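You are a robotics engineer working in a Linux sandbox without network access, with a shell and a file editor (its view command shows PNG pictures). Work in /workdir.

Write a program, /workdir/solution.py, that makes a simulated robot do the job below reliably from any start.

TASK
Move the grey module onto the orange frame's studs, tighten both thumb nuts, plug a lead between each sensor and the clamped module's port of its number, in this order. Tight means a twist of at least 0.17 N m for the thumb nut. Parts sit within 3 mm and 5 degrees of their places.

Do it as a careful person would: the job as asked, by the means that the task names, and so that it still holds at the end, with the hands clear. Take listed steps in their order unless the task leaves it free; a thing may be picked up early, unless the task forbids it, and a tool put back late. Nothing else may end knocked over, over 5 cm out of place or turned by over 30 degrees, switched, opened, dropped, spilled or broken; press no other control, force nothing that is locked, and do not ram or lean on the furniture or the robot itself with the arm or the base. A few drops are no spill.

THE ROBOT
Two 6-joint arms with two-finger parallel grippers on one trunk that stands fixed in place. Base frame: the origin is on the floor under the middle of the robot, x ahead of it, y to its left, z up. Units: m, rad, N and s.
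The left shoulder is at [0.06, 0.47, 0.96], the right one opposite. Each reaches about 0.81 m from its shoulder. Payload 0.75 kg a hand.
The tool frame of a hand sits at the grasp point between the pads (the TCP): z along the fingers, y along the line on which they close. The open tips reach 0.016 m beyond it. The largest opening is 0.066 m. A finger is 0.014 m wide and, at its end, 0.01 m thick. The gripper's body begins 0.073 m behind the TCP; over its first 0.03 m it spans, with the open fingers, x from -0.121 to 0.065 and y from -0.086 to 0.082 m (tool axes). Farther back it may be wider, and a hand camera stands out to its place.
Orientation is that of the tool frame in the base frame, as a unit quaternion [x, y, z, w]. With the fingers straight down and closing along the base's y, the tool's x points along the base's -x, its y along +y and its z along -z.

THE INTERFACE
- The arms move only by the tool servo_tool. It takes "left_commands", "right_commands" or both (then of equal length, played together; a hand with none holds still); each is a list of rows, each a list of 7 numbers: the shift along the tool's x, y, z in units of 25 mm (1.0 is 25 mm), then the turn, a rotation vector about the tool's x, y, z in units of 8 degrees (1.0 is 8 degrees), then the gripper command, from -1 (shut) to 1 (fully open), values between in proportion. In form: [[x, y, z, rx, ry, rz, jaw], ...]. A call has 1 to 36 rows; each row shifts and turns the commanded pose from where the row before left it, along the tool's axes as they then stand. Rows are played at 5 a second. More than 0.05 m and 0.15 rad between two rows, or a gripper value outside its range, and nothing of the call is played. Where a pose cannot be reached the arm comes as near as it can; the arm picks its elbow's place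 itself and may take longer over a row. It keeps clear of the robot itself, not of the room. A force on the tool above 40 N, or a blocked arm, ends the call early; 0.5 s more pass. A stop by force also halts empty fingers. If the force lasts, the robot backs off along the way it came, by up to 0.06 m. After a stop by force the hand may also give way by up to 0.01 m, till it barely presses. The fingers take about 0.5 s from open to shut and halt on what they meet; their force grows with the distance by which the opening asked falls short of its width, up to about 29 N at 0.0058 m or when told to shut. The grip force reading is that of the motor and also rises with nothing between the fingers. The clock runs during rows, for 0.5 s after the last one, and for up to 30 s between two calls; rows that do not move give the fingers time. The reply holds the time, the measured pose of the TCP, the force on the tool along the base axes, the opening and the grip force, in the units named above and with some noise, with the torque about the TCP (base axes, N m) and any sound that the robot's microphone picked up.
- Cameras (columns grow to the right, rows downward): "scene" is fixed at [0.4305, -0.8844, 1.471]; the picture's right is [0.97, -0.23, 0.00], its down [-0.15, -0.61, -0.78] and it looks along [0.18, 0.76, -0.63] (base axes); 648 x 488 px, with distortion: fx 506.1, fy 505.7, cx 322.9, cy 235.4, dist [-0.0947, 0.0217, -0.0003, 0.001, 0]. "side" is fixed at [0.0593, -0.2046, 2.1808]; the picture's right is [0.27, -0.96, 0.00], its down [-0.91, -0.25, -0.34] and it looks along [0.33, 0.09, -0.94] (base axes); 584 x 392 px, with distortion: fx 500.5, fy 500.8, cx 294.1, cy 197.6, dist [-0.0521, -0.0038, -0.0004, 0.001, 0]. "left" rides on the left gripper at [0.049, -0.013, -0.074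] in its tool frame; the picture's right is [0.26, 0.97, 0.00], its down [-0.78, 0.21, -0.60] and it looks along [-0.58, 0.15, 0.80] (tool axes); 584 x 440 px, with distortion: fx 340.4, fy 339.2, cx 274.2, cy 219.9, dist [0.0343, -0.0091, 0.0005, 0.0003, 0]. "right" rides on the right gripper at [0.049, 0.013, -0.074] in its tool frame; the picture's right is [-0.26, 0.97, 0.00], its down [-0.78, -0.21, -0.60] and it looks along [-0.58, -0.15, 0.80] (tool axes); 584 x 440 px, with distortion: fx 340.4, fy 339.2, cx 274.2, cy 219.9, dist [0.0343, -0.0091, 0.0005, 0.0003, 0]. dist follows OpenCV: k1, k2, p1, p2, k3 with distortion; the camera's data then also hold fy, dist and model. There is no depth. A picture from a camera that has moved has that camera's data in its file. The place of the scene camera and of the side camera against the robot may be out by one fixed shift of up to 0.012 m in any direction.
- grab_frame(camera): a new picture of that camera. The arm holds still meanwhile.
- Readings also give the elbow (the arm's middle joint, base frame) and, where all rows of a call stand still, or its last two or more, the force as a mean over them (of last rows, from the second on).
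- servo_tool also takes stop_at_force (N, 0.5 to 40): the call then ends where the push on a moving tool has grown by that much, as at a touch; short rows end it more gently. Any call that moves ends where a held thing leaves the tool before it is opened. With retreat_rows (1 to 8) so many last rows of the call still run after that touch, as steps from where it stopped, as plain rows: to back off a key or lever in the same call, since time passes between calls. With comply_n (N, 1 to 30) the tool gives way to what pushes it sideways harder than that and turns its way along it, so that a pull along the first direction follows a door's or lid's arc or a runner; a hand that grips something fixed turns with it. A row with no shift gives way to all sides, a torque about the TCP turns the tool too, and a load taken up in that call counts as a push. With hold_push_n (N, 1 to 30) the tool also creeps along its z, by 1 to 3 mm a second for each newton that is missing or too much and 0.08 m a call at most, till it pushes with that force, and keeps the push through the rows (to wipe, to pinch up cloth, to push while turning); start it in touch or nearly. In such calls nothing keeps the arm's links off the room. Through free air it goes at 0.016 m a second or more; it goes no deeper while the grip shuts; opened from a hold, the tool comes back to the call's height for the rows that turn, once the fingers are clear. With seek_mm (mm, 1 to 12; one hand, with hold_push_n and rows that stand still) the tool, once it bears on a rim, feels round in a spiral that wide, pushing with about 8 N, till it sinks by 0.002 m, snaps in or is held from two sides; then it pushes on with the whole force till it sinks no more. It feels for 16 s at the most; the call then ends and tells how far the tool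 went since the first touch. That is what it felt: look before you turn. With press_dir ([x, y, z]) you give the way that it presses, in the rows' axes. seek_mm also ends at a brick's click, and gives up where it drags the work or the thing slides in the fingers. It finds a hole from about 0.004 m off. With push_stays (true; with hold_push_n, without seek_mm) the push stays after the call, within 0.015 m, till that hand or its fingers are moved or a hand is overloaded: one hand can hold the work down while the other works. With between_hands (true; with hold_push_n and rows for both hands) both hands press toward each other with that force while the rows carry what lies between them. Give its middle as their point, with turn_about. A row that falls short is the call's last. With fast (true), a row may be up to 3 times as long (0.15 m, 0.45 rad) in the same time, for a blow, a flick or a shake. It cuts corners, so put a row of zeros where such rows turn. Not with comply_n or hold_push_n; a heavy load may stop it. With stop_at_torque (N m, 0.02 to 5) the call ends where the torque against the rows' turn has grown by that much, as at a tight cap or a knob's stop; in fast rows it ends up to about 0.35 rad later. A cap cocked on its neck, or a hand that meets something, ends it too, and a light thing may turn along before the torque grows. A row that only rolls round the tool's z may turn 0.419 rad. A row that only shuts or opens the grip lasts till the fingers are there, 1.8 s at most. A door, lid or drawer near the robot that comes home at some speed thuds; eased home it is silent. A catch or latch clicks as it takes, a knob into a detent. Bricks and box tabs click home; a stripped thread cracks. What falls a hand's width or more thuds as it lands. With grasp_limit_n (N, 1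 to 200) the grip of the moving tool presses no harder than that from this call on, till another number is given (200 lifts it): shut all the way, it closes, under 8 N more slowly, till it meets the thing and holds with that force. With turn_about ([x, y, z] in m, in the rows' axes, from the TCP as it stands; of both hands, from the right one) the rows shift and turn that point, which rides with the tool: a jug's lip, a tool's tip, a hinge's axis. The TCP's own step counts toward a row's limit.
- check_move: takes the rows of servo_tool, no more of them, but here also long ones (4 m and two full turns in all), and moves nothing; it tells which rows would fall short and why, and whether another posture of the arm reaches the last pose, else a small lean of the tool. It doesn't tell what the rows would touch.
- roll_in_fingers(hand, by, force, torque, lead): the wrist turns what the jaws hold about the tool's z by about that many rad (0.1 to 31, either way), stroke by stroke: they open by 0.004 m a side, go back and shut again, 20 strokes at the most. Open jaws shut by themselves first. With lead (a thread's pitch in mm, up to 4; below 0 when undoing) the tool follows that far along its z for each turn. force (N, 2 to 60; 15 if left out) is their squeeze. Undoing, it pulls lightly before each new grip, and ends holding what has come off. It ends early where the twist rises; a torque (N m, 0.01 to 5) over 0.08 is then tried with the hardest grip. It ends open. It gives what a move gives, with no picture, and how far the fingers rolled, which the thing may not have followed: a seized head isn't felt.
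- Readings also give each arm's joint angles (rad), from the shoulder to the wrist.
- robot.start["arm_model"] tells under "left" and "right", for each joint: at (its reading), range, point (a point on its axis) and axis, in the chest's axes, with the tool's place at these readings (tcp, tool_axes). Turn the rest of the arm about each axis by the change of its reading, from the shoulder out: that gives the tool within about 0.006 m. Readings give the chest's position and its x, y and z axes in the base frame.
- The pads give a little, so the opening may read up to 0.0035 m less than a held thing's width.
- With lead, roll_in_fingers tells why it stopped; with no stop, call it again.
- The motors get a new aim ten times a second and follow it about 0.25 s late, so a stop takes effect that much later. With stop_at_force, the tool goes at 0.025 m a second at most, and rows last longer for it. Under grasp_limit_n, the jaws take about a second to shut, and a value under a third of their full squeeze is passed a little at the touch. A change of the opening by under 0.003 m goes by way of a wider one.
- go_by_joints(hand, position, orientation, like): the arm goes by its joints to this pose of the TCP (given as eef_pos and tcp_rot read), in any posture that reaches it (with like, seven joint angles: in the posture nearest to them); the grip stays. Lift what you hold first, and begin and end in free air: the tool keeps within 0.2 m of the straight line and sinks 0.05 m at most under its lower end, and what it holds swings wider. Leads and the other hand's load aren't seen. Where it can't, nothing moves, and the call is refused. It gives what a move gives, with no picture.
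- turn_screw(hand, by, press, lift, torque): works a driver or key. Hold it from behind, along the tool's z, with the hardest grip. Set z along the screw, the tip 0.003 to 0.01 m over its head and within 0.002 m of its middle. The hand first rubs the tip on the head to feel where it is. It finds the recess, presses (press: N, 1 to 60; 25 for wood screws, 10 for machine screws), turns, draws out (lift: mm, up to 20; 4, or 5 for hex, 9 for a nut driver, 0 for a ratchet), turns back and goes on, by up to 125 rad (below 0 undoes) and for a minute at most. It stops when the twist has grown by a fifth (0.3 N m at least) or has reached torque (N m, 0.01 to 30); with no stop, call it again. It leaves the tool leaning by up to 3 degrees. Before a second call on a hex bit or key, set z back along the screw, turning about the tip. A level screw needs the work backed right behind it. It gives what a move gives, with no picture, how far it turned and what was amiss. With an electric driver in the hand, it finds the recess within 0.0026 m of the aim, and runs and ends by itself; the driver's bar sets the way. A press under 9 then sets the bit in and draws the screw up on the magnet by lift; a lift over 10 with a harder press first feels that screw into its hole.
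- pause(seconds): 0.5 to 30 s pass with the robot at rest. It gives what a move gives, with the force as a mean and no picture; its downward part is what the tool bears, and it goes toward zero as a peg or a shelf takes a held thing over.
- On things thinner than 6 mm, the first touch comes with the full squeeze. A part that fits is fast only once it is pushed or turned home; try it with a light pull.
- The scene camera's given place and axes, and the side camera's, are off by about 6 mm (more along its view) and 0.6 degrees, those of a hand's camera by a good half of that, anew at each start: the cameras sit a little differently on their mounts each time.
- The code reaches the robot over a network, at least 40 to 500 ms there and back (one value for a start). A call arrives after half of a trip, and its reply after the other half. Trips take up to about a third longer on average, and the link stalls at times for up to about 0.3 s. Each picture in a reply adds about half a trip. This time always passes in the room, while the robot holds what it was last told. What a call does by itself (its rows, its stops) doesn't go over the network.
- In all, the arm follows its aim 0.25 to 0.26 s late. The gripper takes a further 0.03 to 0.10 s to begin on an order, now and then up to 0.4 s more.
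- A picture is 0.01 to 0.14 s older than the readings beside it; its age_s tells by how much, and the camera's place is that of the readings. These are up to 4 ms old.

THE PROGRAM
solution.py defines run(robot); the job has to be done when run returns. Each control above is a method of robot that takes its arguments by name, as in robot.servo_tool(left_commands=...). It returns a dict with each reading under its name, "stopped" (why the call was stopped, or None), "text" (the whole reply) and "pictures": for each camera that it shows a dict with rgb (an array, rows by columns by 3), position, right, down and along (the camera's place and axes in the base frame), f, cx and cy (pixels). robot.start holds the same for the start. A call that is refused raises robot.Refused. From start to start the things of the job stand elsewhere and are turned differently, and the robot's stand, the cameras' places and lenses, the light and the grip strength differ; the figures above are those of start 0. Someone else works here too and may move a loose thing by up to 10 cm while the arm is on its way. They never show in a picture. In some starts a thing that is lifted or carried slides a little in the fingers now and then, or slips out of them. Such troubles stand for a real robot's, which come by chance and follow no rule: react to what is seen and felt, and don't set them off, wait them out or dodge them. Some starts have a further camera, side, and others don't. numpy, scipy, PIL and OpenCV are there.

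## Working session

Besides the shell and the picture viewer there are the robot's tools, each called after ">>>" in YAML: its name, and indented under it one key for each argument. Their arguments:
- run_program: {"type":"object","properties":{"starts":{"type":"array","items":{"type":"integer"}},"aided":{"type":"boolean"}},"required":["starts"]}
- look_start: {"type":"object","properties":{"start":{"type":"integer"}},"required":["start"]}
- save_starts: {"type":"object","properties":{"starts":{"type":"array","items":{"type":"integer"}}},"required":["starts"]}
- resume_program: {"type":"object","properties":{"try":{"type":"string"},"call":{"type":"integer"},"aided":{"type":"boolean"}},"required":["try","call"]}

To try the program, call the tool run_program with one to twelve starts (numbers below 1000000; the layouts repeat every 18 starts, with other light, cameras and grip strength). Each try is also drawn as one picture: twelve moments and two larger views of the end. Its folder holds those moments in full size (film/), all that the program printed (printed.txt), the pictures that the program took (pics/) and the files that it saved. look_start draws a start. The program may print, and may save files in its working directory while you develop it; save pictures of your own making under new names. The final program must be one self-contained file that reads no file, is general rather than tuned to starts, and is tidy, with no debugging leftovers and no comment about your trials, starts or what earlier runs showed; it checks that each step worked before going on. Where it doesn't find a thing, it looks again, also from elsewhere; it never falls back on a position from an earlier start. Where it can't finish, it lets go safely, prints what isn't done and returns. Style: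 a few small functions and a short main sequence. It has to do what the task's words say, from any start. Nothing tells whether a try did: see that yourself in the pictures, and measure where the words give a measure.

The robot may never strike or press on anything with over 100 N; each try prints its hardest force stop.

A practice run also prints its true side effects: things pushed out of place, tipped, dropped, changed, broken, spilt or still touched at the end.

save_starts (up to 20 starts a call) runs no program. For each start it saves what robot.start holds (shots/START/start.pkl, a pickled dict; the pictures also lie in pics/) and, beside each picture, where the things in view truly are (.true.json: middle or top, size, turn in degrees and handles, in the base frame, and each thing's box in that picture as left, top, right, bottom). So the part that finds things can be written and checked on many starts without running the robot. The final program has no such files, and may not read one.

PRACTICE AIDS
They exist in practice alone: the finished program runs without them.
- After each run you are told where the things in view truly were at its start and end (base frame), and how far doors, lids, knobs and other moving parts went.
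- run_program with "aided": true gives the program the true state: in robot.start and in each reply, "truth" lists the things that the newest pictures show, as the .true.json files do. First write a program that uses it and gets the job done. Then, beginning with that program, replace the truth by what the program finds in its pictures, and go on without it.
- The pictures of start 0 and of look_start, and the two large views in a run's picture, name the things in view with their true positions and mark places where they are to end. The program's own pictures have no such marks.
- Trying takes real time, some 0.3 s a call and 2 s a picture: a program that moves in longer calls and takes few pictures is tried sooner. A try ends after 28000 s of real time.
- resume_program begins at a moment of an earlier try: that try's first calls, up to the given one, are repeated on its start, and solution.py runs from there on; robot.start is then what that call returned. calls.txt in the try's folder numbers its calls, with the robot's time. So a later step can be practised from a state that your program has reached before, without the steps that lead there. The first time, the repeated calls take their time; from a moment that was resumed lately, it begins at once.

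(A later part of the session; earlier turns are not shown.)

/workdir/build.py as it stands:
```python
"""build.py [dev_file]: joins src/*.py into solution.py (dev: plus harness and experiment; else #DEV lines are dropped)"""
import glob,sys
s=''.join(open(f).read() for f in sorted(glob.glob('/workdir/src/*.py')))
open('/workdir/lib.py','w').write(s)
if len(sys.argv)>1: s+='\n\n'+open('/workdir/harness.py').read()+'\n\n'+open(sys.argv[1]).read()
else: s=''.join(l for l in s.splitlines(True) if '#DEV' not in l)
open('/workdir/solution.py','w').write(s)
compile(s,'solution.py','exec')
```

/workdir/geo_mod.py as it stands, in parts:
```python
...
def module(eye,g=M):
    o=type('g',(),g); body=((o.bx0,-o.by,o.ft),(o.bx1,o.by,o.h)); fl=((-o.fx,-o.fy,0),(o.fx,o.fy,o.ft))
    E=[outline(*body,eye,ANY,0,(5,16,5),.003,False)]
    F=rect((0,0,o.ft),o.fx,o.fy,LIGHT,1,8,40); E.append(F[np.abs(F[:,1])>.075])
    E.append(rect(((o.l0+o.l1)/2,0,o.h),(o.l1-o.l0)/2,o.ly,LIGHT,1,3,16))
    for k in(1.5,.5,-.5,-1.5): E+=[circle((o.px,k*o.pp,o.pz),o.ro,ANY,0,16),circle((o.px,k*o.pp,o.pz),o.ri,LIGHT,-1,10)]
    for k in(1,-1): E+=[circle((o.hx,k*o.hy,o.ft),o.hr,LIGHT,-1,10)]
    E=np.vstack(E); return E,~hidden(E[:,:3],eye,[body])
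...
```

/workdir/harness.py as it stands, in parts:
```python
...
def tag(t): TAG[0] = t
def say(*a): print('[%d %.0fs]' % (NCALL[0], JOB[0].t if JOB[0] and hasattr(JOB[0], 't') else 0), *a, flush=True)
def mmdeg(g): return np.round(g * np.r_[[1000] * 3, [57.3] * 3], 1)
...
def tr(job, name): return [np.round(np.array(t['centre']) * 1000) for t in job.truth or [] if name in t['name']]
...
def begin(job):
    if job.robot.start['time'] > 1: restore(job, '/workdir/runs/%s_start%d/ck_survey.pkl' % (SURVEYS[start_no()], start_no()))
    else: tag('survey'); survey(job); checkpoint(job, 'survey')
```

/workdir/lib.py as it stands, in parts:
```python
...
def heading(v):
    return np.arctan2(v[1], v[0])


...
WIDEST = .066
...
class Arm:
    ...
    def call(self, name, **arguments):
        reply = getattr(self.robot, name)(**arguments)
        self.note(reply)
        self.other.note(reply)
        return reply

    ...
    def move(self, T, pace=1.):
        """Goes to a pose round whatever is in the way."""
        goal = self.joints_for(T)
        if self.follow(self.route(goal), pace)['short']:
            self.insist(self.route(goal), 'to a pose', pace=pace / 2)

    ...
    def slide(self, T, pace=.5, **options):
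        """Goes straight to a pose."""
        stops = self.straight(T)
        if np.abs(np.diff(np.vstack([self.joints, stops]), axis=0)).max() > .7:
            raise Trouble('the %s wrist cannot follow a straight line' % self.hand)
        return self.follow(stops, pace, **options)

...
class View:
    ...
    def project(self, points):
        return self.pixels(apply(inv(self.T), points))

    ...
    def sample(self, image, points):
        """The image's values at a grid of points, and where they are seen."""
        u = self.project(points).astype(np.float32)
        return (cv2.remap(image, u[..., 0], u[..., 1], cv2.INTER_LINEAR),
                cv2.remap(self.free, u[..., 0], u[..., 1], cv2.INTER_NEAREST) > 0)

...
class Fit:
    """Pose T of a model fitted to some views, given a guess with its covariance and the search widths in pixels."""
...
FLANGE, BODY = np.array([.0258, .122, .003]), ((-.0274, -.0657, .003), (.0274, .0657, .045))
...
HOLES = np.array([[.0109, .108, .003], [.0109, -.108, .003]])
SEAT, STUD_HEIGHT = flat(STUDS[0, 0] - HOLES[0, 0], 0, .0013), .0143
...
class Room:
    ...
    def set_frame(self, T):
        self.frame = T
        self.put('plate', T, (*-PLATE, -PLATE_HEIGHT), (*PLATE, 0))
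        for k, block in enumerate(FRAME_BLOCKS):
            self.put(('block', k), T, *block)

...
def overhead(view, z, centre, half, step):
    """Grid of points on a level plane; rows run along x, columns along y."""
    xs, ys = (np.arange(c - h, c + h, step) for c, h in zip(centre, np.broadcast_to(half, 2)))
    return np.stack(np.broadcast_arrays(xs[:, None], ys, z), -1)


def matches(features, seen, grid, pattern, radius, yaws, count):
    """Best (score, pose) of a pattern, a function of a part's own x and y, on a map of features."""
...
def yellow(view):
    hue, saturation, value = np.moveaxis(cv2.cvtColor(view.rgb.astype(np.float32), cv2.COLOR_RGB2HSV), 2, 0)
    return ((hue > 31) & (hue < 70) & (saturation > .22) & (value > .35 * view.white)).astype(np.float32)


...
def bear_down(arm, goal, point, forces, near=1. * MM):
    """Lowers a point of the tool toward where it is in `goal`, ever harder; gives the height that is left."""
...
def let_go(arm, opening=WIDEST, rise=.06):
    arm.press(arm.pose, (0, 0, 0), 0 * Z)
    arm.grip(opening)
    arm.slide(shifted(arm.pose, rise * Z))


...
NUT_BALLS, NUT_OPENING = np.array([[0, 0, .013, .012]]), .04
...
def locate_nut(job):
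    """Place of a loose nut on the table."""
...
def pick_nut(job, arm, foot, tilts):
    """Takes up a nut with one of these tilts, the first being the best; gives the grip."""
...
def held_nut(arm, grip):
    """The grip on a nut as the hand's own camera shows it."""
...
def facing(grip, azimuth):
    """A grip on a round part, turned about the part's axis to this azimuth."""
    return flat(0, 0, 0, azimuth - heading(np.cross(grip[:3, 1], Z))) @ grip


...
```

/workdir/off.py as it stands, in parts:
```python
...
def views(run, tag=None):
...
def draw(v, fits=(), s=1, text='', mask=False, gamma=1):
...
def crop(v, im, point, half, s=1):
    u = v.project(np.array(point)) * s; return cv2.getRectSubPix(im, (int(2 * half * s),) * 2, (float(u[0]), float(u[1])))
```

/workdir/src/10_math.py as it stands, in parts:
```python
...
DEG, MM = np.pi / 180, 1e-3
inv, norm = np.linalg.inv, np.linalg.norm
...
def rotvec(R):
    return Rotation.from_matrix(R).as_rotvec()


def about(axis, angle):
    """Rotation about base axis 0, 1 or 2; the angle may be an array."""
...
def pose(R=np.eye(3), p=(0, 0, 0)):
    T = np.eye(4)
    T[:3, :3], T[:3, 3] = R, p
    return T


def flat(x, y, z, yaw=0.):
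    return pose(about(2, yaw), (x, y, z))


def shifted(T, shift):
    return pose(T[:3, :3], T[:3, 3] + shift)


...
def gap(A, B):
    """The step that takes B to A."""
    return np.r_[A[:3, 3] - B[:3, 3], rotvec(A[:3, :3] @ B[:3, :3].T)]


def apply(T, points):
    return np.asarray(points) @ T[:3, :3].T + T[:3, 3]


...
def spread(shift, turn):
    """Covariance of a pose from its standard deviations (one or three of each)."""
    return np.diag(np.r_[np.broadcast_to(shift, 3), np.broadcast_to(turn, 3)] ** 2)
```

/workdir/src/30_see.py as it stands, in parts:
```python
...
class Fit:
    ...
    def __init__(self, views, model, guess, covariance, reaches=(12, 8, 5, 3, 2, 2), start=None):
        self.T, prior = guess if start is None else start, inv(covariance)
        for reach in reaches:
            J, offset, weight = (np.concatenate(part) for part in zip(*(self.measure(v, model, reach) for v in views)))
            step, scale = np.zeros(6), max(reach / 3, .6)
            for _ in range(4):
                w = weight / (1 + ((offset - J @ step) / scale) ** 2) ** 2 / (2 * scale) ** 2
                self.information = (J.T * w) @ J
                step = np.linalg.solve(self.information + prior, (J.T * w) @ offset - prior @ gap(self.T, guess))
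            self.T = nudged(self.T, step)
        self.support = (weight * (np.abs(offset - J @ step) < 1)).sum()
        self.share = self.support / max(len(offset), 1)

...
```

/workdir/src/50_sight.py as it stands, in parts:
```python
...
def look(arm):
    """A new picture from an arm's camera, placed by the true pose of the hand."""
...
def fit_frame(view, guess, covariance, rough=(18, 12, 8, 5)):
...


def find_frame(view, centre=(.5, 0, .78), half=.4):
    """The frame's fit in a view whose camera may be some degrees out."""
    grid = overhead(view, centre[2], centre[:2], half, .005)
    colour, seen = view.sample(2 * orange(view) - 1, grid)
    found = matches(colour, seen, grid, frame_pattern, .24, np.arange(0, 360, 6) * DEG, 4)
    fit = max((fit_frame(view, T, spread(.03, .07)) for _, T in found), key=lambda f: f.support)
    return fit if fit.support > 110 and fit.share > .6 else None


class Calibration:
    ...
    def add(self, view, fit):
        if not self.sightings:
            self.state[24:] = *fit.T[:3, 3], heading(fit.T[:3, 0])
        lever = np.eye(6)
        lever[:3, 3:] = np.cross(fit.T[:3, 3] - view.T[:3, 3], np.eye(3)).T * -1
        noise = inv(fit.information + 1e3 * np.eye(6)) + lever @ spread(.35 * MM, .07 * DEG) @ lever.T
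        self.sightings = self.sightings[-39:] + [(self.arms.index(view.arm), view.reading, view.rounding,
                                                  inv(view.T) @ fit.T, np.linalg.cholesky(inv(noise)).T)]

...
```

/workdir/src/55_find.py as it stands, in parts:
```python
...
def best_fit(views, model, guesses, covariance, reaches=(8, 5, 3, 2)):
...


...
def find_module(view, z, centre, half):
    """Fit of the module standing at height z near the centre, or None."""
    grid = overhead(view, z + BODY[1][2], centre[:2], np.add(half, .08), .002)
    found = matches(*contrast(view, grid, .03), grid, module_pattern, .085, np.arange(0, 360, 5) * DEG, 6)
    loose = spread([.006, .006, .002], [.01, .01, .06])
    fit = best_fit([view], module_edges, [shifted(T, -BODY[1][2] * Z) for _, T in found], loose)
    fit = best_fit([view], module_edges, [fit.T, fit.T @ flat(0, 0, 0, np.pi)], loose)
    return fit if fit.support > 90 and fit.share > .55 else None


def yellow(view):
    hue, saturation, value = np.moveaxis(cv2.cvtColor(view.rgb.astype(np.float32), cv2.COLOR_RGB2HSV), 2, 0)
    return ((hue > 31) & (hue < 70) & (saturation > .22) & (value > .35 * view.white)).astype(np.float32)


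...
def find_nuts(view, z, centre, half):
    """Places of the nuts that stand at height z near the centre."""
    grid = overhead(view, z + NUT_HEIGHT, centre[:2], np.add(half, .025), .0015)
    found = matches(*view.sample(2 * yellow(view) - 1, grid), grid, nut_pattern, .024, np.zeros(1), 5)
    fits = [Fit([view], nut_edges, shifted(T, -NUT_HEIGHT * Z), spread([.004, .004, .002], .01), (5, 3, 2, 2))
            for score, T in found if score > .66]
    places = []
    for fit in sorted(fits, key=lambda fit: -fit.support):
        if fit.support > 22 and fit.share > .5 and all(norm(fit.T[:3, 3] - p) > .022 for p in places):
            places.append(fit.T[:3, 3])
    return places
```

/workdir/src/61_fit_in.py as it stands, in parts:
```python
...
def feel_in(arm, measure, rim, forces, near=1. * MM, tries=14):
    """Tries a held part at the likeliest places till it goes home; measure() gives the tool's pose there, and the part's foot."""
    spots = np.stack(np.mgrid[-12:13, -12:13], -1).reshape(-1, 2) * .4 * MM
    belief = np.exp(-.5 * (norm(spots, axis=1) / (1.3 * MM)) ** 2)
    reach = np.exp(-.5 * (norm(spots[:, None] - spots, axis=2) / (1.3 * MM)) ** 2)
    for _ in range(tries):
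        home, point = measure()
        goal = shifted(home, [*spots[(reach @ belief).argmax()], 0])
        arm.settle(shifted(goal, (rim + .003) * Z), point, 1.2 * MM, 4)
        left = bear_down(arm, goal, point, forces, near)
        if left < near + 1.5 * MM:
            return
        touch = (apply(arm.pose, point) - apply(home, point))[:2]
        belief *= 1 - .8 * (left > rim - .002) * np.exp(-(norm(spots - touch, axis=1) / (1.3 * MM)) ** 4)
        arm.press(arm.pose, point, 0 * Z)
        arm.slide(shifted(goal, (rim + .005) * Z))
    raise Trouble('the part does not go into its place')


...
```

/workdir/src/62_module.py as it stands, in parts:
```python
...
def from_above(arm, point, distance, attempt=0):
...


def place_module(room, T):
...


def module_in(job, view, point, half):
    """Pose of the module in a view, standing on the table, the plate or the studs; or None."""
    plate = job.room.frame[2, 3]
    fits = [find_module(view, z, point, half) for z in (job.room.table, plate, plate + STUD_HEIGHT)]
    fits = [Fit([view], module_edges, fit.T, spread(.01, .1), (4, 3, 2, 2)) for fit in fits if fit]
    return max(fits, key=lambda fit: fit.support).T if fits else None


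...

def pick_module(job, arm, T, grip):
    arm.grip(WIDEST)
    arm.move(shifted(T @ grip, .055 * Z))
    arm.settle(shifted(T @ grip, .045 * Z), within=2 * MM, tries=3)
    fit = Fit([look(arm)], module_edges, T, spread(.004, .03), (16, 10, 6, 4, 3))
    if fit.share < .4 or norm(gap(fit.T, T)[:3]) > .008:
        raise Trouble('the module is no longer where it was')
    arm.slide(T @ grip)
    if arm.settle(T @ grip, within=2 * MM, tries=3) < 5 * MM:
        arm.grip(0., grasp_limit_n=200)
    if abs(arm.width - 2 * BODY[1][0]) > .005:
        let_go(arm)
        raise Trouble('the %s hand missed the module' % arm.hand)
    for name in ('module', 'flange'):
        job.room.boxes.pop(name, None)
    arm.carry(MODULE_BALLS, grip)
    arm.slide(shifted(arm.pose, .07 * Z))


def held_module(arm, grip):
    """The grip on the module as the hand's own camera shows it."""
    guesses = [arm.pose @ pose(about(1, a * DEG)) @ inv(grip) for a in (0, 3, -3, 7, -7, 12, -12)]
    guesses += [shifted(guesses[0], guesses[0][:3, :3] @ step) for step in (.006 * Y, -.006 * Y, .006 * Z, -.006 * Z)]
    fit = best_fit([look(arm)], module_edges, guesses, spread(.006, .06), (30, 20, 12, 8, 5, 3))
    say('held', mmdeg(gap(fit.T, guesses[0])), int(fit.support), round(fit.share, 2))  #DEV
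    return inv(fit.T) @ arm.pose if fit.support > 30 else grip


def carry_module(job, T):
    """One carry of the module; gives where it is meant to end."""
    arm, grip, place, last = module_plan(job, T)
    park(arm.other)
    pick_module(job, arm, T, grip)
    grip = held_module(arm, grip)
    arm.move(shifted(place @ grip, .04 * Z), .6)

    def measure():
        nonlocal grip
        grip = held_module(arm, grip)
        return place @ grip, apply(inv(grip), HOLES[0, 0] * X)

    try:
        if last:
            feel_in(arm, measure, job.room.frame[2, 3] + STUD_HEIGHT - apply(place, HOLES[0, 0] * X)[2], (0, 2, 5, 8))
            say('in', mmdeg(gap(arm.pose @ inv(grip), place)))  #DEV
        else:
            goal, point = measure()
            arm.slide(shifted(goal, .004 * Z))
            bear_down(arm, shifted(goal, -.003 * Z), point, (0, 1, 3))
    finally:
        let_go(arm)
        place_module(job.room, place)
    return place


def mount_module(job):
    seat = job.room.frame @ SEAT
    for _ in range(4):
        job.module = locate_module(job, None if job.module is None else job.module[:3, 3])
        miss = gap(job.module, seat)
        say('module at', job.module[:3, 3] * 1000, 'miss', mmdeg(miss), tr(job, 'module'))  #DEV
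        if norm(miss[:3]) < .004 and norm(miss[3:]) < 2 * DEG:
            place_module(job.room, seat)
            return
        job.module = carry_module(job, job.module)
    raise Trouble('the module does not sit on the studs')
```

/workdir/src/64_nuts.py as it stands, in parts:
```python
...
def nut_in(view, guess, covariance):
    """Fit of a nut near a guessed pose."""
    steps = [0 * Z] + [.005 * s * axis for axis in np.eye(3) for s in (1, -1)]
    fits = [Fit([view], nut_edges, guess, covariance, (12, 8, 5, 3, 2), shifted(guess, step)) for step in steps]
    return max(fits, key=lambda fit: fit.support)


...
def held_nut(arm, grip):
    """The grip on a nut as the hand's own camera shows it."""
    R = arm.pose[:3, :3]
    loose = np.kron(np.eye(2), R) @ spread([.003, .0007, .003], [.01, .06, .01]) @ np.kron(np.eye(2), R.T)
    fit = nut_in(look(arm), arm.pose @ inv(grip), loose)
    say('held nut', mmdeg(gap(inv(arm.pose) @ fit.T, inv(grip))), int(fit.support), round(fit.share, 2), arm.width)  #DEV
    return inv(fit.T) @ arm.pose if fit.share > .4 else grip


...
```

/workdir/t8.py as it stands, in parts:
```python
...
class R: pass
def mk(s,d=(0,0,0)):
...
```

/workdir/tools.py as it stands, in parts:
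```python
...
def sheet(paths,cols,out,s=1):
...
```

View /workdir/v/a.png

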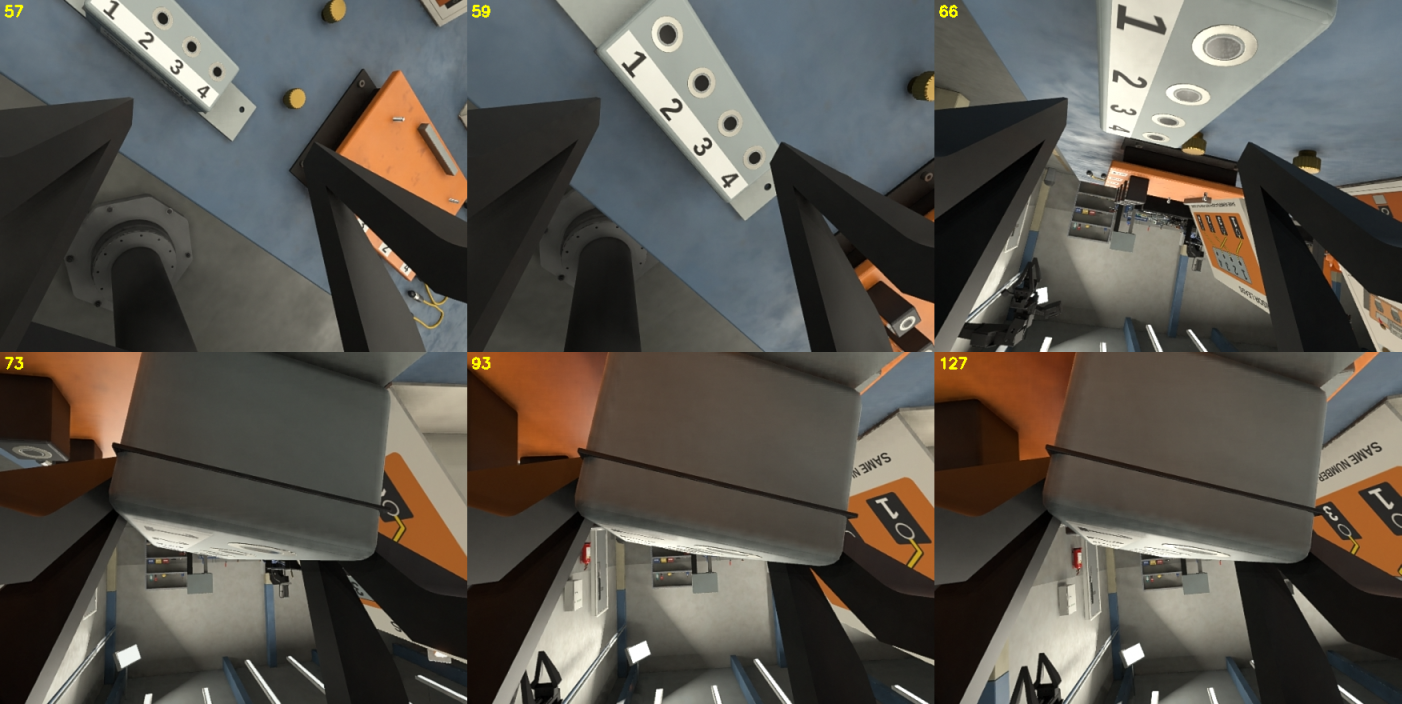

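```bash
cd /workdir; python3 - <<'E'
s=open('src/10_math.py').read()
s+='''

def carried(covariance, A, point):
    """A covariance given in the axes of pose A, as that of a point which rides along (base axes)."""
    L = np.kron(np.eye(2), A[:3, :3])
    L[:3, 3:] = np.cross(A[:3, :3].T, point - A[:3, 3]).T
    return L @ covariance @ L.T
'''
open('src/10_math.py','w').write(s)
s=open('src/50_sight.py').read()
s=s.replace('''        lever = np.eye(6)
        lever[:3, 3:] = np.cross(fit.T[:3, 3] - view.T[:3, 3], np.eye(3)).T * -1
        noise = inv(fit.information + 1e3 * np.eye(6)) + lever @ spread(.35 * MM, .07 * DEG) @ lever.T
''','''        noise = inv(fit.information + 1e3 * np.eye(6)) + carried(spread(.35 * MM, .07 * DEG), view.T, fit.T[:3, 3])
''')
s=s.replace('''def find_frame(view''','''def anchored(view):
    """Corrects the pose of a view's camera by what it shows of the frame."""
    frame = view.arm.room.frame
    fit = fit_frame(view, frame, carried(spread(1.2 * MM, .3 * DEG), view.T, frame[:3, 3]), (5,))
    say('anchor', mmdeg(gap(fit.T, frame)), int(fit.support))  #DEV
    if fit.support > 50:
        view.T = frame @ inv(fit.T) @ view.T
    return view


def find_frame(view''')
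open('src/50_sight.py','w').write(s)

s=open('src/55_find.py').read()
a=s.index("    loose = spread([.006, .006, .002]"); b=s.index("def yellow")
s=s[:a]+'''    level, loose = spread([.006, .006, .003], [.01, .01, .06]), spread(.008, .1)
    fit = best_fit([view], module_edges, [shifted(T, -BODY[1][2] * Z) for _, T in found], level)
    guesses = [fit.T, fit.T @ flat(0, 0, 0, np.pi)]
    fit = best_fit([view], module_edges, guesses, level)
    if fit.share < .65:
        top = pose(p=BODY[1][2] * Z)
        guesses = [T @ top @ pose(about(axis, a)) @ inv(top) for T in guesses for axis in (0, 1) for a in (-.12, .12)]
        fit = best_fit([view], module_edges, guesses + [fit.T], loose, (10, 8, 5, 3, 2))
    return fit if fit.support > 90 and fit.share > .52 else None


'''+s[b:]
open('src/55_find.py','w').write(s)

s=open('src/62_module.py').read()
a=s.index("def held_module"); b=s.index("def carry_module")
s=s[:a]+'''def held_module(arm, grip):
    """The grip on the module as the other hand's camera shows it; the module can slide and swing between the pads."""
    view, guess = anchored(look(arm.other)), arm.pose @ inv(grip)
    free = carried(spread([.006, .002, .006], [.012, .12, .012]), arm.pose, guess[:3, 3])
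    starts = [arm.pose @ pose(about(1, a * DEG)) @ inv(grip) for a in (0, 4, -4, 9, -9, 15, -15)]
    starts += [guess @ pose(p=step) for step in (.007 * Y, -.007 * Y, -.007 * Z)]
    fit = max((Fit([view], module_edges, guess, free, (12, 8, 5, 3, 2), T) for T in starts), key=lambda f: f.support)
    say('held', mmdeg(gap(fit.T, guess)), int(fit.support), round(fit.share, 2))  #DEV
    return inv(fit.T) @ arm.pose if fit.support > 55 else grip


'''+s[b:]
s=s.replace('''    grip = held_module(arm, grip)
    arm.move(shifted(place @ grip, .04 * Z), .6)

    def measure():
        nonlocal grip
        grip = held_module(arm, grip)
        return place @ grip, apply(inv(grip), HOLES[0, 0] * X)

    try:
''','''
    def measure():
        seen = held_module(arm, grip)
        return place @ seen, apply(inv(seen), HOLES[0, 0] * X)

    try:
        arm.move(shifted(place @ grip, .04 * Z), .6)
        from_above(arm.other, apply(place, [0, .06 * np.sign(grip[1, 2] or -arm.side * place[1, 1]), .03]), .21)
''')
s=s.replace("            say('in', mmdeg(gap(arm.pose @ inv(grip), place)))  #DEV\n","")
s=s.replace("apply(place, [0, .06 * np.sign(grip[1, 2] or -arm.side * place[1, 1]), .03])","place[:3, 3] + [0, -.06 * arm.side, .03]")
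open('src/62_module.py','w').write(s)
s=open('src/61_fit_in.py').read()
s=s.replace("        if left < near + 1.5 * MM:\n            return\n        touch = (apply(arm.pose, point) - apply(home, point))[:2]\n","        touch = (apply(arm.pose, point) - apply(home, point))[:2]\n        say('peck', (goal - home)[:2, 3] * 1000, 'at', touch * 1000, 'left', round(left * 1000, 1))  #DEV\n        if left < near + 1.5 * MM:\n            return\n")
open('src/61_fit_in.py','w').write(s)
s=open('src/64_nuts.py').read()
s=s.replace('''    R = arm.pose[:3, :3]
    loose = np.kron(np.eye(2), R) @ spread([.003, .0007, .003], [.01, .06, .01]) @ np.kron(np.eye(2), R.T)
    fit = nut_in(look(arm), arm.pose @ inv(grip), loose)
''','''    guess = arm.pose @ inv(grip)
    fit = nut_in(look(arm), guess, carried(spread([.003, .0015, .003], [.01, .06, .01]), arm.pose, guess[:3, 3]))
''')
open('src/64_nuts.py','w').write(s)
E
cat > t12.py <<'E'
from t8 import *
job=mk(9); V=[v for v in views('021_start9') if v.e['n']>218 and v.gape>.06]
job.room.set_frame(V[0].e['frame'])
for v in V[:26]:
    t=[(t['centre'],t['yaw'],t['tilt']) for t in v.e['truth'] if 'module' in t['name']]
    if not t: continue
    t0=time.time(); T=module_in(job,v,job.room.frame[:3,3],.22)
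    print(v.e['n'],v.e['hand'],t,None if T is None else (apply(T,[0,0,.023]).round(3),(rotvec(T[:3,:3])/DEG).round(0)),round(time.time()-t0,1))
E
python3 t12.py
```

```text
235 left [([0.586, 0.045, 0.814], -104.0, 4)] None 11.2
237 left [([0.586, 0.045, 0.814], -104.0, 4)] None 5.5
240 left [([0.586, 0.045, 0.814], -104.0, 4)] None 5.3
242 left [([0.586, 0.045, 0.814], -104.0, 4)] None 5.9
245 left [([0.586, 0.045, 0.814], -104.0, 4)] None 11.1
248 left [([0.586, 0.045, 0.814], -104.0, 4)] None 7.2
251 left [([0.586, 0.045, 0.814], -104.0, 4)] (array([0.59, 0.04, 0.81]), array([  3.,  -1., -14.])) 6.5
253 left [([0.586, 0.045, 0.814], -104.0, 4)] (array([0.59, 0.04, 0.81]), array([  4.,  -1., -14.])) 8.1
257 right [([0.586, 0.045, 0.814], -104.0, 4)] None 6.8
260 right [([0.586, 0.045, 0.814], -104.0, 4)] None 9.8
263 right [([0.586, 0.045, 0.814], -104.0, 4)] None 8.3
266 right [([0.586, 0.045, 0.814], -104.0, 4)] None 7.7
268 right [([0.586, 0.045, 0.814], -104.0, 4)] None 6.4
271 right [([0.586, 0.045, 0.814], -104.0, 4)] None 5.7
273 right [([0.586, 0.045, 0.814], -104.0, 4)] (array([0.59, 0.04, 0.81]), array([  5.,  -1., -14.])) 7.8
275 right [([0.586, 0.045, 0.814], -104.0, 4)] (array([0.59, 0.04, 0.81]), array([  4.,  -0., -14.])) 7.4
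281 right [([0.586, 0.045, 0.814], -104.0, 4)] None 5.7
460 left [([0.576, -0.015, 0.812], -88.0, 19)] None 5.7
462 left [([0.576, -0.015, 0.812], -88.0, 19)] None 7.1
465 left [([0.576, -0.015, 0.812], -88.0, 19)] None 6.6
467 left [([0.576, -0.015, 0.812], -88.0, 19)] None 6.2
470 left [([0.576, -0.015, 0.812], -88.0, 19)] None 5.9
473 left [([0.576, -0.015, 0.812], -88.0, 19)] None 5.3
476 left [([0.576, -0.015, 0.812], -88.0, 19)] (array([ 0.58, -0.02,  0.81]), array([ -0., -19.,   1.])) 5.9
479 right [([0.576, -0.015, 0.812], -88.0, 19)] (array([ 0.58, -0.02,  0.81]), array([  1., -19.,   1.])) 6.4
481 right [([0.576, -0.015, 0.812], -88.0, 19)] None 6.6
```

```bash
cd /workdir; python3 - <<'E'
from off import *
V={v.e['n']:v for v in views('021_start9')}
sheet([draw(V[k],text=k) for k in (235,251,281,460,476,481)],3,'v/a.png',.75)
E
```

```text
(no output)
```

View /workdir/v/a.png

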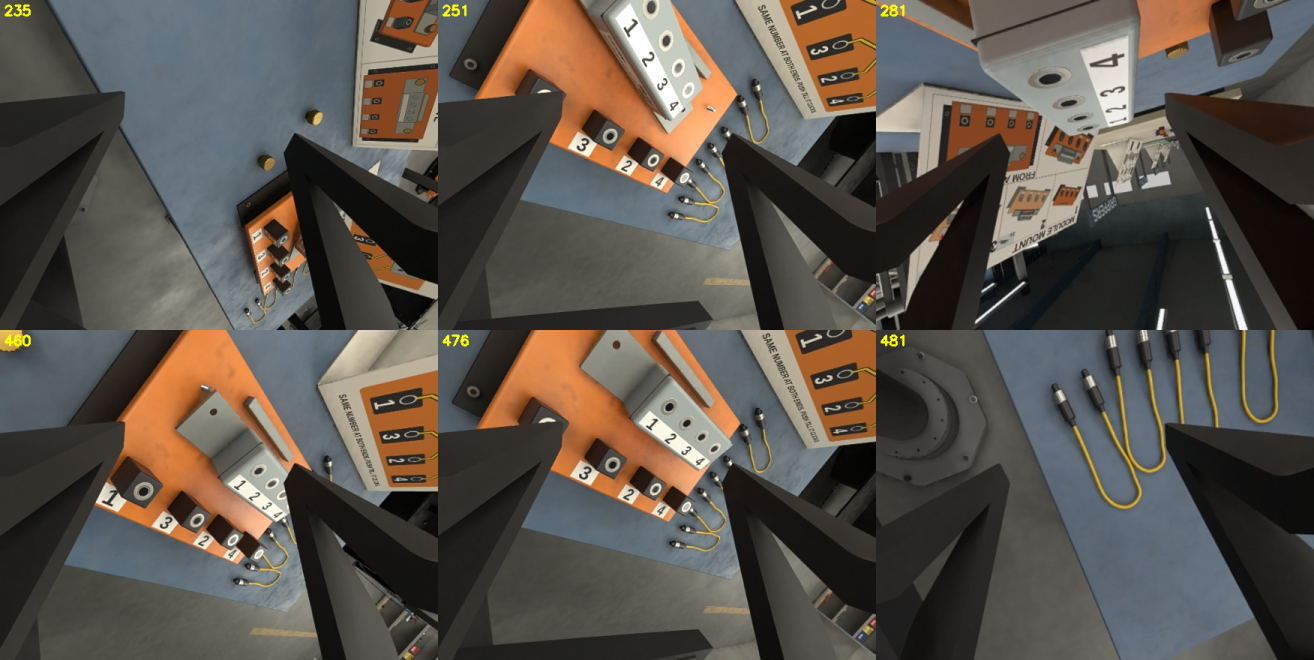

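```bash
cd /workdir; python3 - <<'E'
s=open('src/62_module.py').read()
s=s.replace("for z in (job.room.table, plate, plate + STUD_HEIGHT)]","for z in (job.room.table, plate + .005)]")
s=s.replace('''    """One carry of the module; gives where it is meant to end."""''','''    """One carry of the module.""" ''').replace('"""One carry of the module.""" \n','"""One carry of the module."""\n')
s=s.replace("    pick_module(job, arm, T, grip)\n","    pick_module(job, arm, T, grip)\n    job.module = place\n")
s=s.replace("        place_module(job.room, place)\n    return place\n","        place_module(job.room, place)\n")
s=s.replace("        job.module = carry_module(job, job.module)","        carry_module(job, job.module)")
open('src/62_module.py','w').write(s)
E
python3 build.py e8.py
```

```text
(no output)
```

>>> resume_program:
  try: "019_start9"
  call: 43
  aided: true

```text
start 9: the program ran to its end; ended at 334 s after 61 calls; force stops 0; side effects: none; picture: runs/022_start9/film.png
truly, at the start (base frame, m): small electronic module middle [0.463, 0.308, 0.763], turned -88.0 degrees; thumb nut middle [0.529, 0.237, 0.75], turned -65.0 degrees; thumb nut middle [0.64, 0.264, 0.75], turned 108.0 degrees; sensor lead middle [0.434, -0.359, 0.743]; lead plug middle [0.406, -0.268, 0.747], turned -179.0 degrees; lead plug middle [0.446, -0.264, 0.747], turned -176.0 degrees; sensor lead middle [0.491, -0.326, 0.743]; lead plug middle [0.484, -0.231, 0.747], turned 168.0 degrees; lead plug middle [0.524, -0.237, 0.747], turned 171.0 degrees; sensor lead middle [0.569, -0.333, 0.743]; lead plug middle [0.562, -0.238, 0.747], turned 168.0 degrees; lead plug middle [0.602, -0.244, 0.747], turned 171.0 degrees; sensor lead middle [0.663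, -0.322, 0.743]; lead plug middle [0.661, -0.227, 0.747], turned 165.0 degrees; lead plug middle [0.7, -0.235, 0.747], turned 168.0 degrees
truly, at the end (base frame, m): small electronic module middle [0.59, 0.001, 0.805], turned -90.0 degrees; thumb nut middle [0.535, 0.227, 0.752], turned -74.0 degrees; thumb nut middle [0.64, 0.264, 0.75], turned 108.0 degrees; sensor lead middle [0.434, -0.359, 0.743]; lead plug middle [0.406, -0.268, 0.747], turned -179.0 degrees; lead plug middle [0.446, -0.264, 0.747], turned -176.0 degrees; sensor lead middle [0.491, -0.326, 0.743]; lead plug middle [0.484, -0.231, 0.747], turned 168.0 degrees; lead plug middle [0.524, -0.237, 0.747], turned 171.0 degrees; sensor lead middle [0.569, -0.333, 0.743]; lead plug middle [0.562, -0.238, 0.747], turned 168.0 degrees; lead plug middle [0.602, -0.244, 0.747], turned 171.0 degrees; sensor lead middle [0.663, -0.322, 0.743]; lead plug middle [0.661, -0.227, 0.747], turned 165.0 degrees; lead plug middle [0.7, -0.235, 0.747], turned 168.0 degrees; leaflet middle [0.843, 0.324, 0.873], turned -81.0 degrees
[48 186s] module at [472.2  306.42 739.16] miss [-123.6  310.3  -42.8   -0.2    0.2    1.9] [array([463., 308., 763.])]
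mount_module: the module is no longer where it was
[60 216s] module at [471.51 387.74 738.45] miss [-124.3  391.7  -43.5   -0.6    0.2    1.1] [array([462., 389., 763.])]
[74 259s] anchor [-0.4 -0.9 -0.9  0.   0.1  0. ] 204
[74 259s] held [ 1.7  3.  -5.   5.8  0.   0.9] 123 0.87
[79 268s] peck [0. 0.] at [-0.47  0.81] left 0.8
[87 290s] module at [595.75  -1.99 780.82] miss [-0.1  1.9 -1.1 -0.3 -0.1  0.4] [array([590.,   1., 805.])]
[93 310s] nut [536.36 235.01 736.96] [array([529., 237., 750.]), array([640., 264., 750.])]
[100 328s] nut seen [-0.71 -1.75  0.32] 44 0.71 tilt 29.999999999999996
Traceback (most recent call last):
  File "solution.py", line 1284, in run
    try: experiment(job)
         ~~~~~~~~~~^^^^^
  File "solution.py", line 1300, in experiment
    grip = pick_nut(job, arm, p, tilts); tag('held'); grip = held_nut(arm, grip)
  File "solution.py", line 1206, in pick_nut
    arm.slide(shifted(arm.pose, .045 * Z))
    ~~~~~~~~~^^^^^^^^^^^^^^^^^^^^^^^^^^^^^
  File "solution.py", line 331, in slide
    return self.follow(stops, pace, **options)
           ~~~~~~~~~~~^^^^^^^^^^^^^^^^^^^^^^^^
  File "solution.py", line 292, in follow
    reply = self.play(aims, **options)
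  File "solution.py", line 274, in play
    raise Trouble('a part slipped out of the %s hand' % self.hand)
<run_path>.Trouble: a part slipped out of the left hand

[104 334s] cpu 34
```

```bash
cd /workdir; tail -8 runs/022_start9/calls.txt; ls runs/022_start9/film; python3 - <<'E'
from off import *
V=views('022_start9','nut')
im=cv2.imread('runs/022_start9/film.png')
sheet([draw(V[-1],text=V[-1].e['n']),cv2.resize(im[600:,640:],(704,440))],2,'v/a.png')
E
```

```text
97 325.6 s servo_tool
98 326.6 s servo_tool
99 327.7 s servo_tool
100 328.1 s grab_frame
101 329.9 s servo_tool
102 331.0 s servo_tool
103 332.3 s servo_tool
104 333.9 s servo_tool
00_161s.png
01_170s.png
02_186s.png
03_198s.png
04_209s.png
05_224s.png
06_253s.png
07_267s.png
08_282s.png
09_303s.png
10_321s.png
11_334s.png
```

View /workdir/v/a.png

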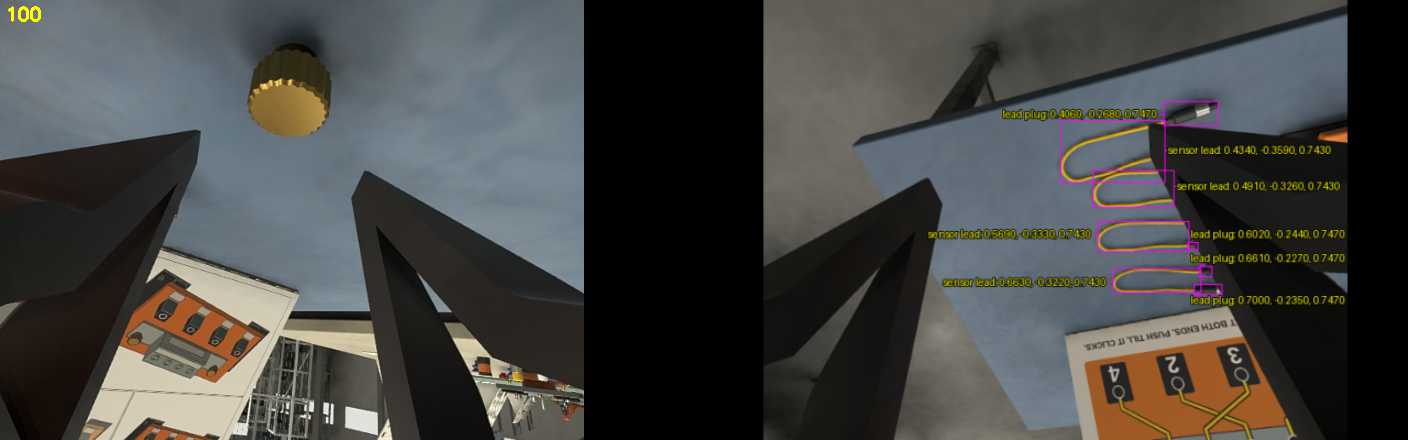

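```bash
cd /workdir; cat > e9.py <<'E'
def experiment(job):
    begin(job); arm = job.left; tag('nut')
    g = arm.grip
    def grip(opening, **k):
        r = g(opening, **k)
        if not opening:
            say('shut', arm.width, r['left_gripper_force']); look(arm); say(tr(job, 'nut')); arm.call('pause', seconds=.5); say('later', arm.width)
        return r
    arm.grip = grip
    for tilt in (30, 30, 20, 40, 30, 10):
        try:
            p = locate_nut(job); say('nut', p * 1000, tr(job, 'nut'))
            G = pick_nut(job, arm, p, [tilt * DEG]); G = held_nut(arm, G); say(tr(job, 'nut'))
            G = facing(G, heading(np.cross(arm.pose[:3, 1], Z))); P = inv(G)[:3, 3]
            arm.slide(shifted(G, p + .004 * Z)); say('left', bear_down(arm, shifted(G, p - .004 * Z), P, (0, 1, 2)) * 1000)
            let_go(arm, NUT_OPENING + .008); look(arm); say('put', tr(job, 'nut'))
        except Trouble as t: say(t); arm.grip(WIDEST)
E
python3 build.py e9.py
```

```text
(no output)
```

>>> resume_program:
  try: "019_start9"
  call: 43
  aided: true

```text
start 9: the program ran to its end; ended at 594 s after 170 calls; force stops 0; side effects: none; picture: runs/023_start9/film.png
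truly, at the start (base frame, m): small electronic module middle [0.463, 0.308, 0.763], turned -88.0 degrees; thumb nut middle [0.529, 0.237, 0.75], turned -65.0 degrees; thumb nut middle [0.64, 0.264, 0.75], turned 108.0 degrees; sensor lead middle [0.434, -0.359, 0.743]; lead plug middle [0.406, -0.268, 0.747], turned -179.0 degrees; lead plug middle [0.446, -0.264, 0.747], turned -176.0 degrees; sensor lead middle [0.491, -0.326, 0.743]; lead plug middle [0.484, -0.231, 0.747], turned 168.0 degrees; lead plug middle [0.524, -0.237, 0.747], turned 171.0 degrees; sensor lead middle [0.569, -0.333, 0.743]; lead plug middle [0.562, -0.238, 0.747], turned 168.0 degrees; lead plug middle [0.602, -0.244, 0.747], turned 171.0 degrees; sensor lead middle [0.663, -0.322, 0.743]; lead plug middle [0.661, -0.227, 0.747], turned 165.0 degrees; lead plug middle [0.7, -0.235, 0.747], turned 168.0 degrees
truly, at the end (base frame, m): small electronic module middle [0.462, 0.389, 0.763], turned -89.0 degrees; thumb nut middle [0.531, 0.238, 0.75], turned -66.0 degrees; thumb nut middle [0.641, 0.264, 0.75], turned 107.0 degrees; sensor lead middle [0.434, -0.359, 0.743]; lead plug middle [0.406, -0.268, 0.747], turned -179.0 degrees; lead plug middle [0.446, -0.264, 0.747], turned -176.0 degrees; sensor lead middle [0.491, -0.326, 0.743]; lead plug middle [0.484, -0.231, 0.747], turned 168.0 degrees; lead plug middle [0.524, -0.237, 0.747], turned 171.0 degrees; sensor lead middle [0.569, -0.333, 0.743]; lead plug middle [0.562, -0.238, 0.747], turned 168.0 degrees; lead plug middle [0.602, -0.244, 0.747], turned 171.0 degrees; sensor lead middle [0.663, -0.322, 0.743]; lead plug middle [0.661, -0.227, 0.747], turned 165.0 degrees; lead plug middle [0.7, -0.235, 0.747], turned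 168.0 degrees; leaflet middle [0.843, 0.324, 0.873], turned -81.0 degrees
[57 208s] nut [536.86 234.92 737.77] [array([529., 237., 750.]), array([640., 264., 750.])]
[61 217s] nut seen [-1.36 -1.46  0.53] 46 0.75 tilt 29.999999999999996
[63 221s] shut 0.0229 32.7
[64 221s] [array([531., 234., 750.]), array([640., 264., 750.])]
[65 223s] later 0.0229
[67 225s] held nut [-0.3 -2.6  2.   0.1  2.1 -0.1] 34 0.89 0.0229
[67 225s] [array([532., 233., 794.]), array([640., 264., 750.])]
[72 232s] left 3.2746450734879584
[76 237s] put [array([531., 238., 750.]), array([640., 264., 750.])]
[99 313s] no loose nut is to be seen
[108 340s] nut [646.32 261.57 737.77] [array([531., 238., 750.]), array([640., 264., 750.])]
[114 352s] nut seen [ 0.2  -0.12 -1.33] 40 0.69 tilt 20.0
[116 356s] shut 0.0236 33.1
[117 356s] [array([531., 238., 750.]), array([641., 264., 750.])]
[118 358s] later 0.0236
[120 360s] held nut [-1.9  0.2  2.   0.   1.7 -0. ] 31 0.82 0.0236
[120 360s] [array([531., 238., 750.]), array([640., 265., 793.])]
[127 369s] left 2.023468224287117
[131 373s] put [array([531., 238., 750.]), array([639., 263., 750.])]
[143 408s] nut [646.14 262.26 737.26] [array([531., 238., 750.]), array([639., 263., 750.])]
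[147 417s] nut seen [-1.48 -2.67 -0.09] 45 0.7 tilt 40.0
[150 422s] shut 0.0237 33.3
[151 422s] [array([531., 238., 750.]), array([639., 260., 750.])]
[152 424s] later 0.0237
[154 425s] held nut [-0.5 -2.4  0.8  0.2  1.2 -0.1] 37 0.84 0.0237
[154 425s] [array([531., 238., 750.]), array([637., 261., 792.])]
[161 435s] left 3.659811986876149
[165 440s] put [array([531., 238., 750.]), array([641., 264., 750.])]
[188 516s] no loose nut is to be seen
[212 592s] no loose nut is to be seen
[213 594s] cpu 25
```

```bash
cd /workdir; cat > t13.py <<'E'
from off import *
V=[v for v in views('023_start9','nut') if v.gape>.03 and 76<v.e['n']<112]
ims=[]
for v in V:
    z=v.e['frame'][2,3]-.042
    for t in v.e['truth']:
        if 'nut' in t['name']:
            p=np.array(t['centre'])+[.007,-.003,0]; u=v.project(p)
            if 10<u[0]<574 and 10<u[1]<430:
                grid=overhead(v,z+.02,p[:2],.04,.0015); sc,T=matches(*v.sample(2*yellow(v)-1,grid),grid,nut_pattern,.024,np.zeros(1),1)[0]
                fit=Fit([v],nut_edges,shifted(T,-.02*Z),spread([.004,.004,.002],.01),(5,3,2,2))
                u=v.project(p+.01*Z).astype(int); hsv=cv2.cvtColor(v.rgb.astype(np.float32),cv2.COLOR_RGB2HSV)[u[1],u[0]]
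                print(v.e['n'],round(sc,2),int(fit.support),round(fit.share,2),hsv,v.white)
                im=crop(v,draw(v,s=2),p,45,2); cv2.putText(im,'%d %.2f'%(v.e['n'],sc),(3,15),0,.5,(0,255,255),1); ims.append(im)
sheet(ims[:21],7,'v/a.png')
E
python3 t13.py
```

```text
82 0.28 0 0.03 [60.   0.1 41. ] 128.0
82 1.0 45 0.79 [ 39.44   0.64 168.  ] 128.0
84 0.81 32 0.82 [40.    0.67 85.  ] 113.0
84 1.0 25 0.48 [ 40.62   0.63 206.  ] 113.0
87 0.88 24 0.47 [ 40.87   0.62 223.  ] 162.66667
87 1.0 24 0.44 [ 41.4    0.62 207.  ] 162.66667
89 0.0 0 0.0 [30.    0.18 11.  ] 117.333336
92 0.0 0 0.0 [48.    0.09 55.  ] 135.33333
92 0.01 0 0.0 [30.    0.13 15.  ] 135.33333
95 1.0 50 0.88 [ 56.38   0.45 255.  ] 160.0
95 1.0 56 0.89 [ 40.47   0.61 212.  ] 160.0
97 1.0 19 0.4 [ 40.95   0.63 200.  ] 126.0
97 0.82 21 0.37 [ 40.33   0.61 200.  ] 126.0
99 0.87 10 0.18 [ 39.73   0.65 113.  ] 103.333336
99 1.0 20 0.38 [ 41.08   0.63 175.  ] 103.333336
106 0.29 3 0.16 [45.    0.11 38.  ] 119.0
106 1.0 35 0.61 [ 40.2    0.65 155.  ] 119.0
108 1.0 46 0.81 [40.68  0.66 89.  ] 115.666664
108 1.0 20 0.38 [ 40.62   0.62 208.  ] 115.666664
```

View /workdir/v/a.png

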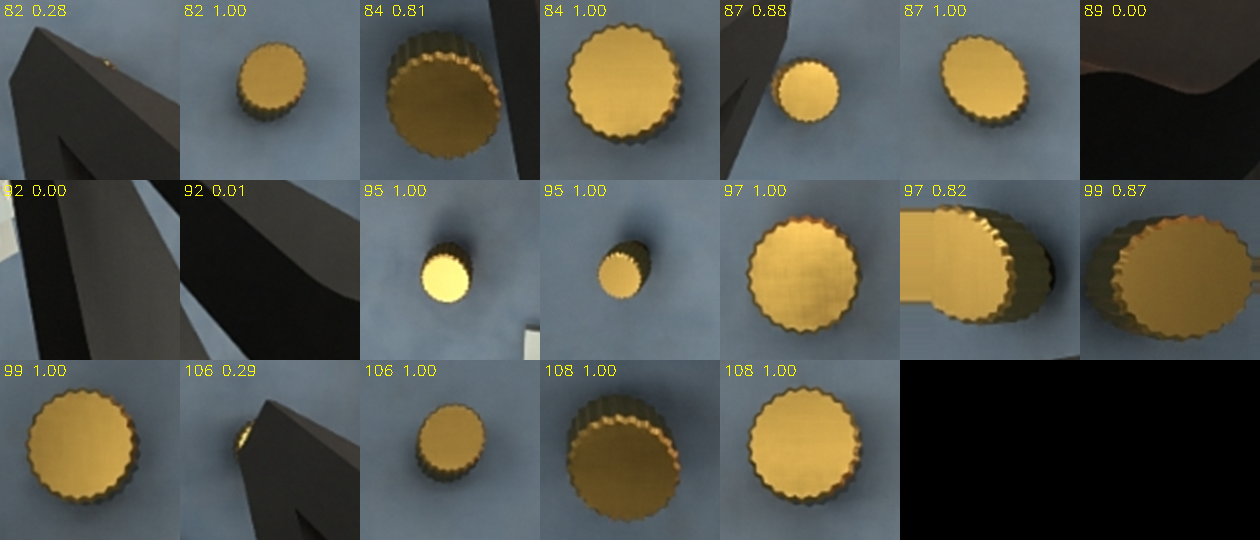

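```bash
cd /workdir
python3 - <<'E'
s=open('src/30_see.py').read()
s=s.replace("(np.abs(offset - J @ step) < 1)).sum()","(np.abs(offset - J @ step) < reach / 2)).sum()")
open('src/30_see.py','w').write(s)
s=open('src/55_find.py').read()
s=s.replace("spread([.004, .004, .002], .01), (5, 3, 2, 2))","spread([.004, .004, .002], .01), (5, 4, 3))").replace("if score > .66]","if score > .7]")
s=s.replace("if fit.support > 22 and fit.share > .5 and","if fit.support > 18 and")
open('src/55_find.py','w').write(s)
s=open('src/64_nuts.py').read()
s=s.replace("(12, 8, 5, 3, 2), shifted","(12, 8, 6, 4), shifted")
open('src/64_nuts.py','w').write(s)
E
python3 build.py e8.py
```

```text
(no output)
```

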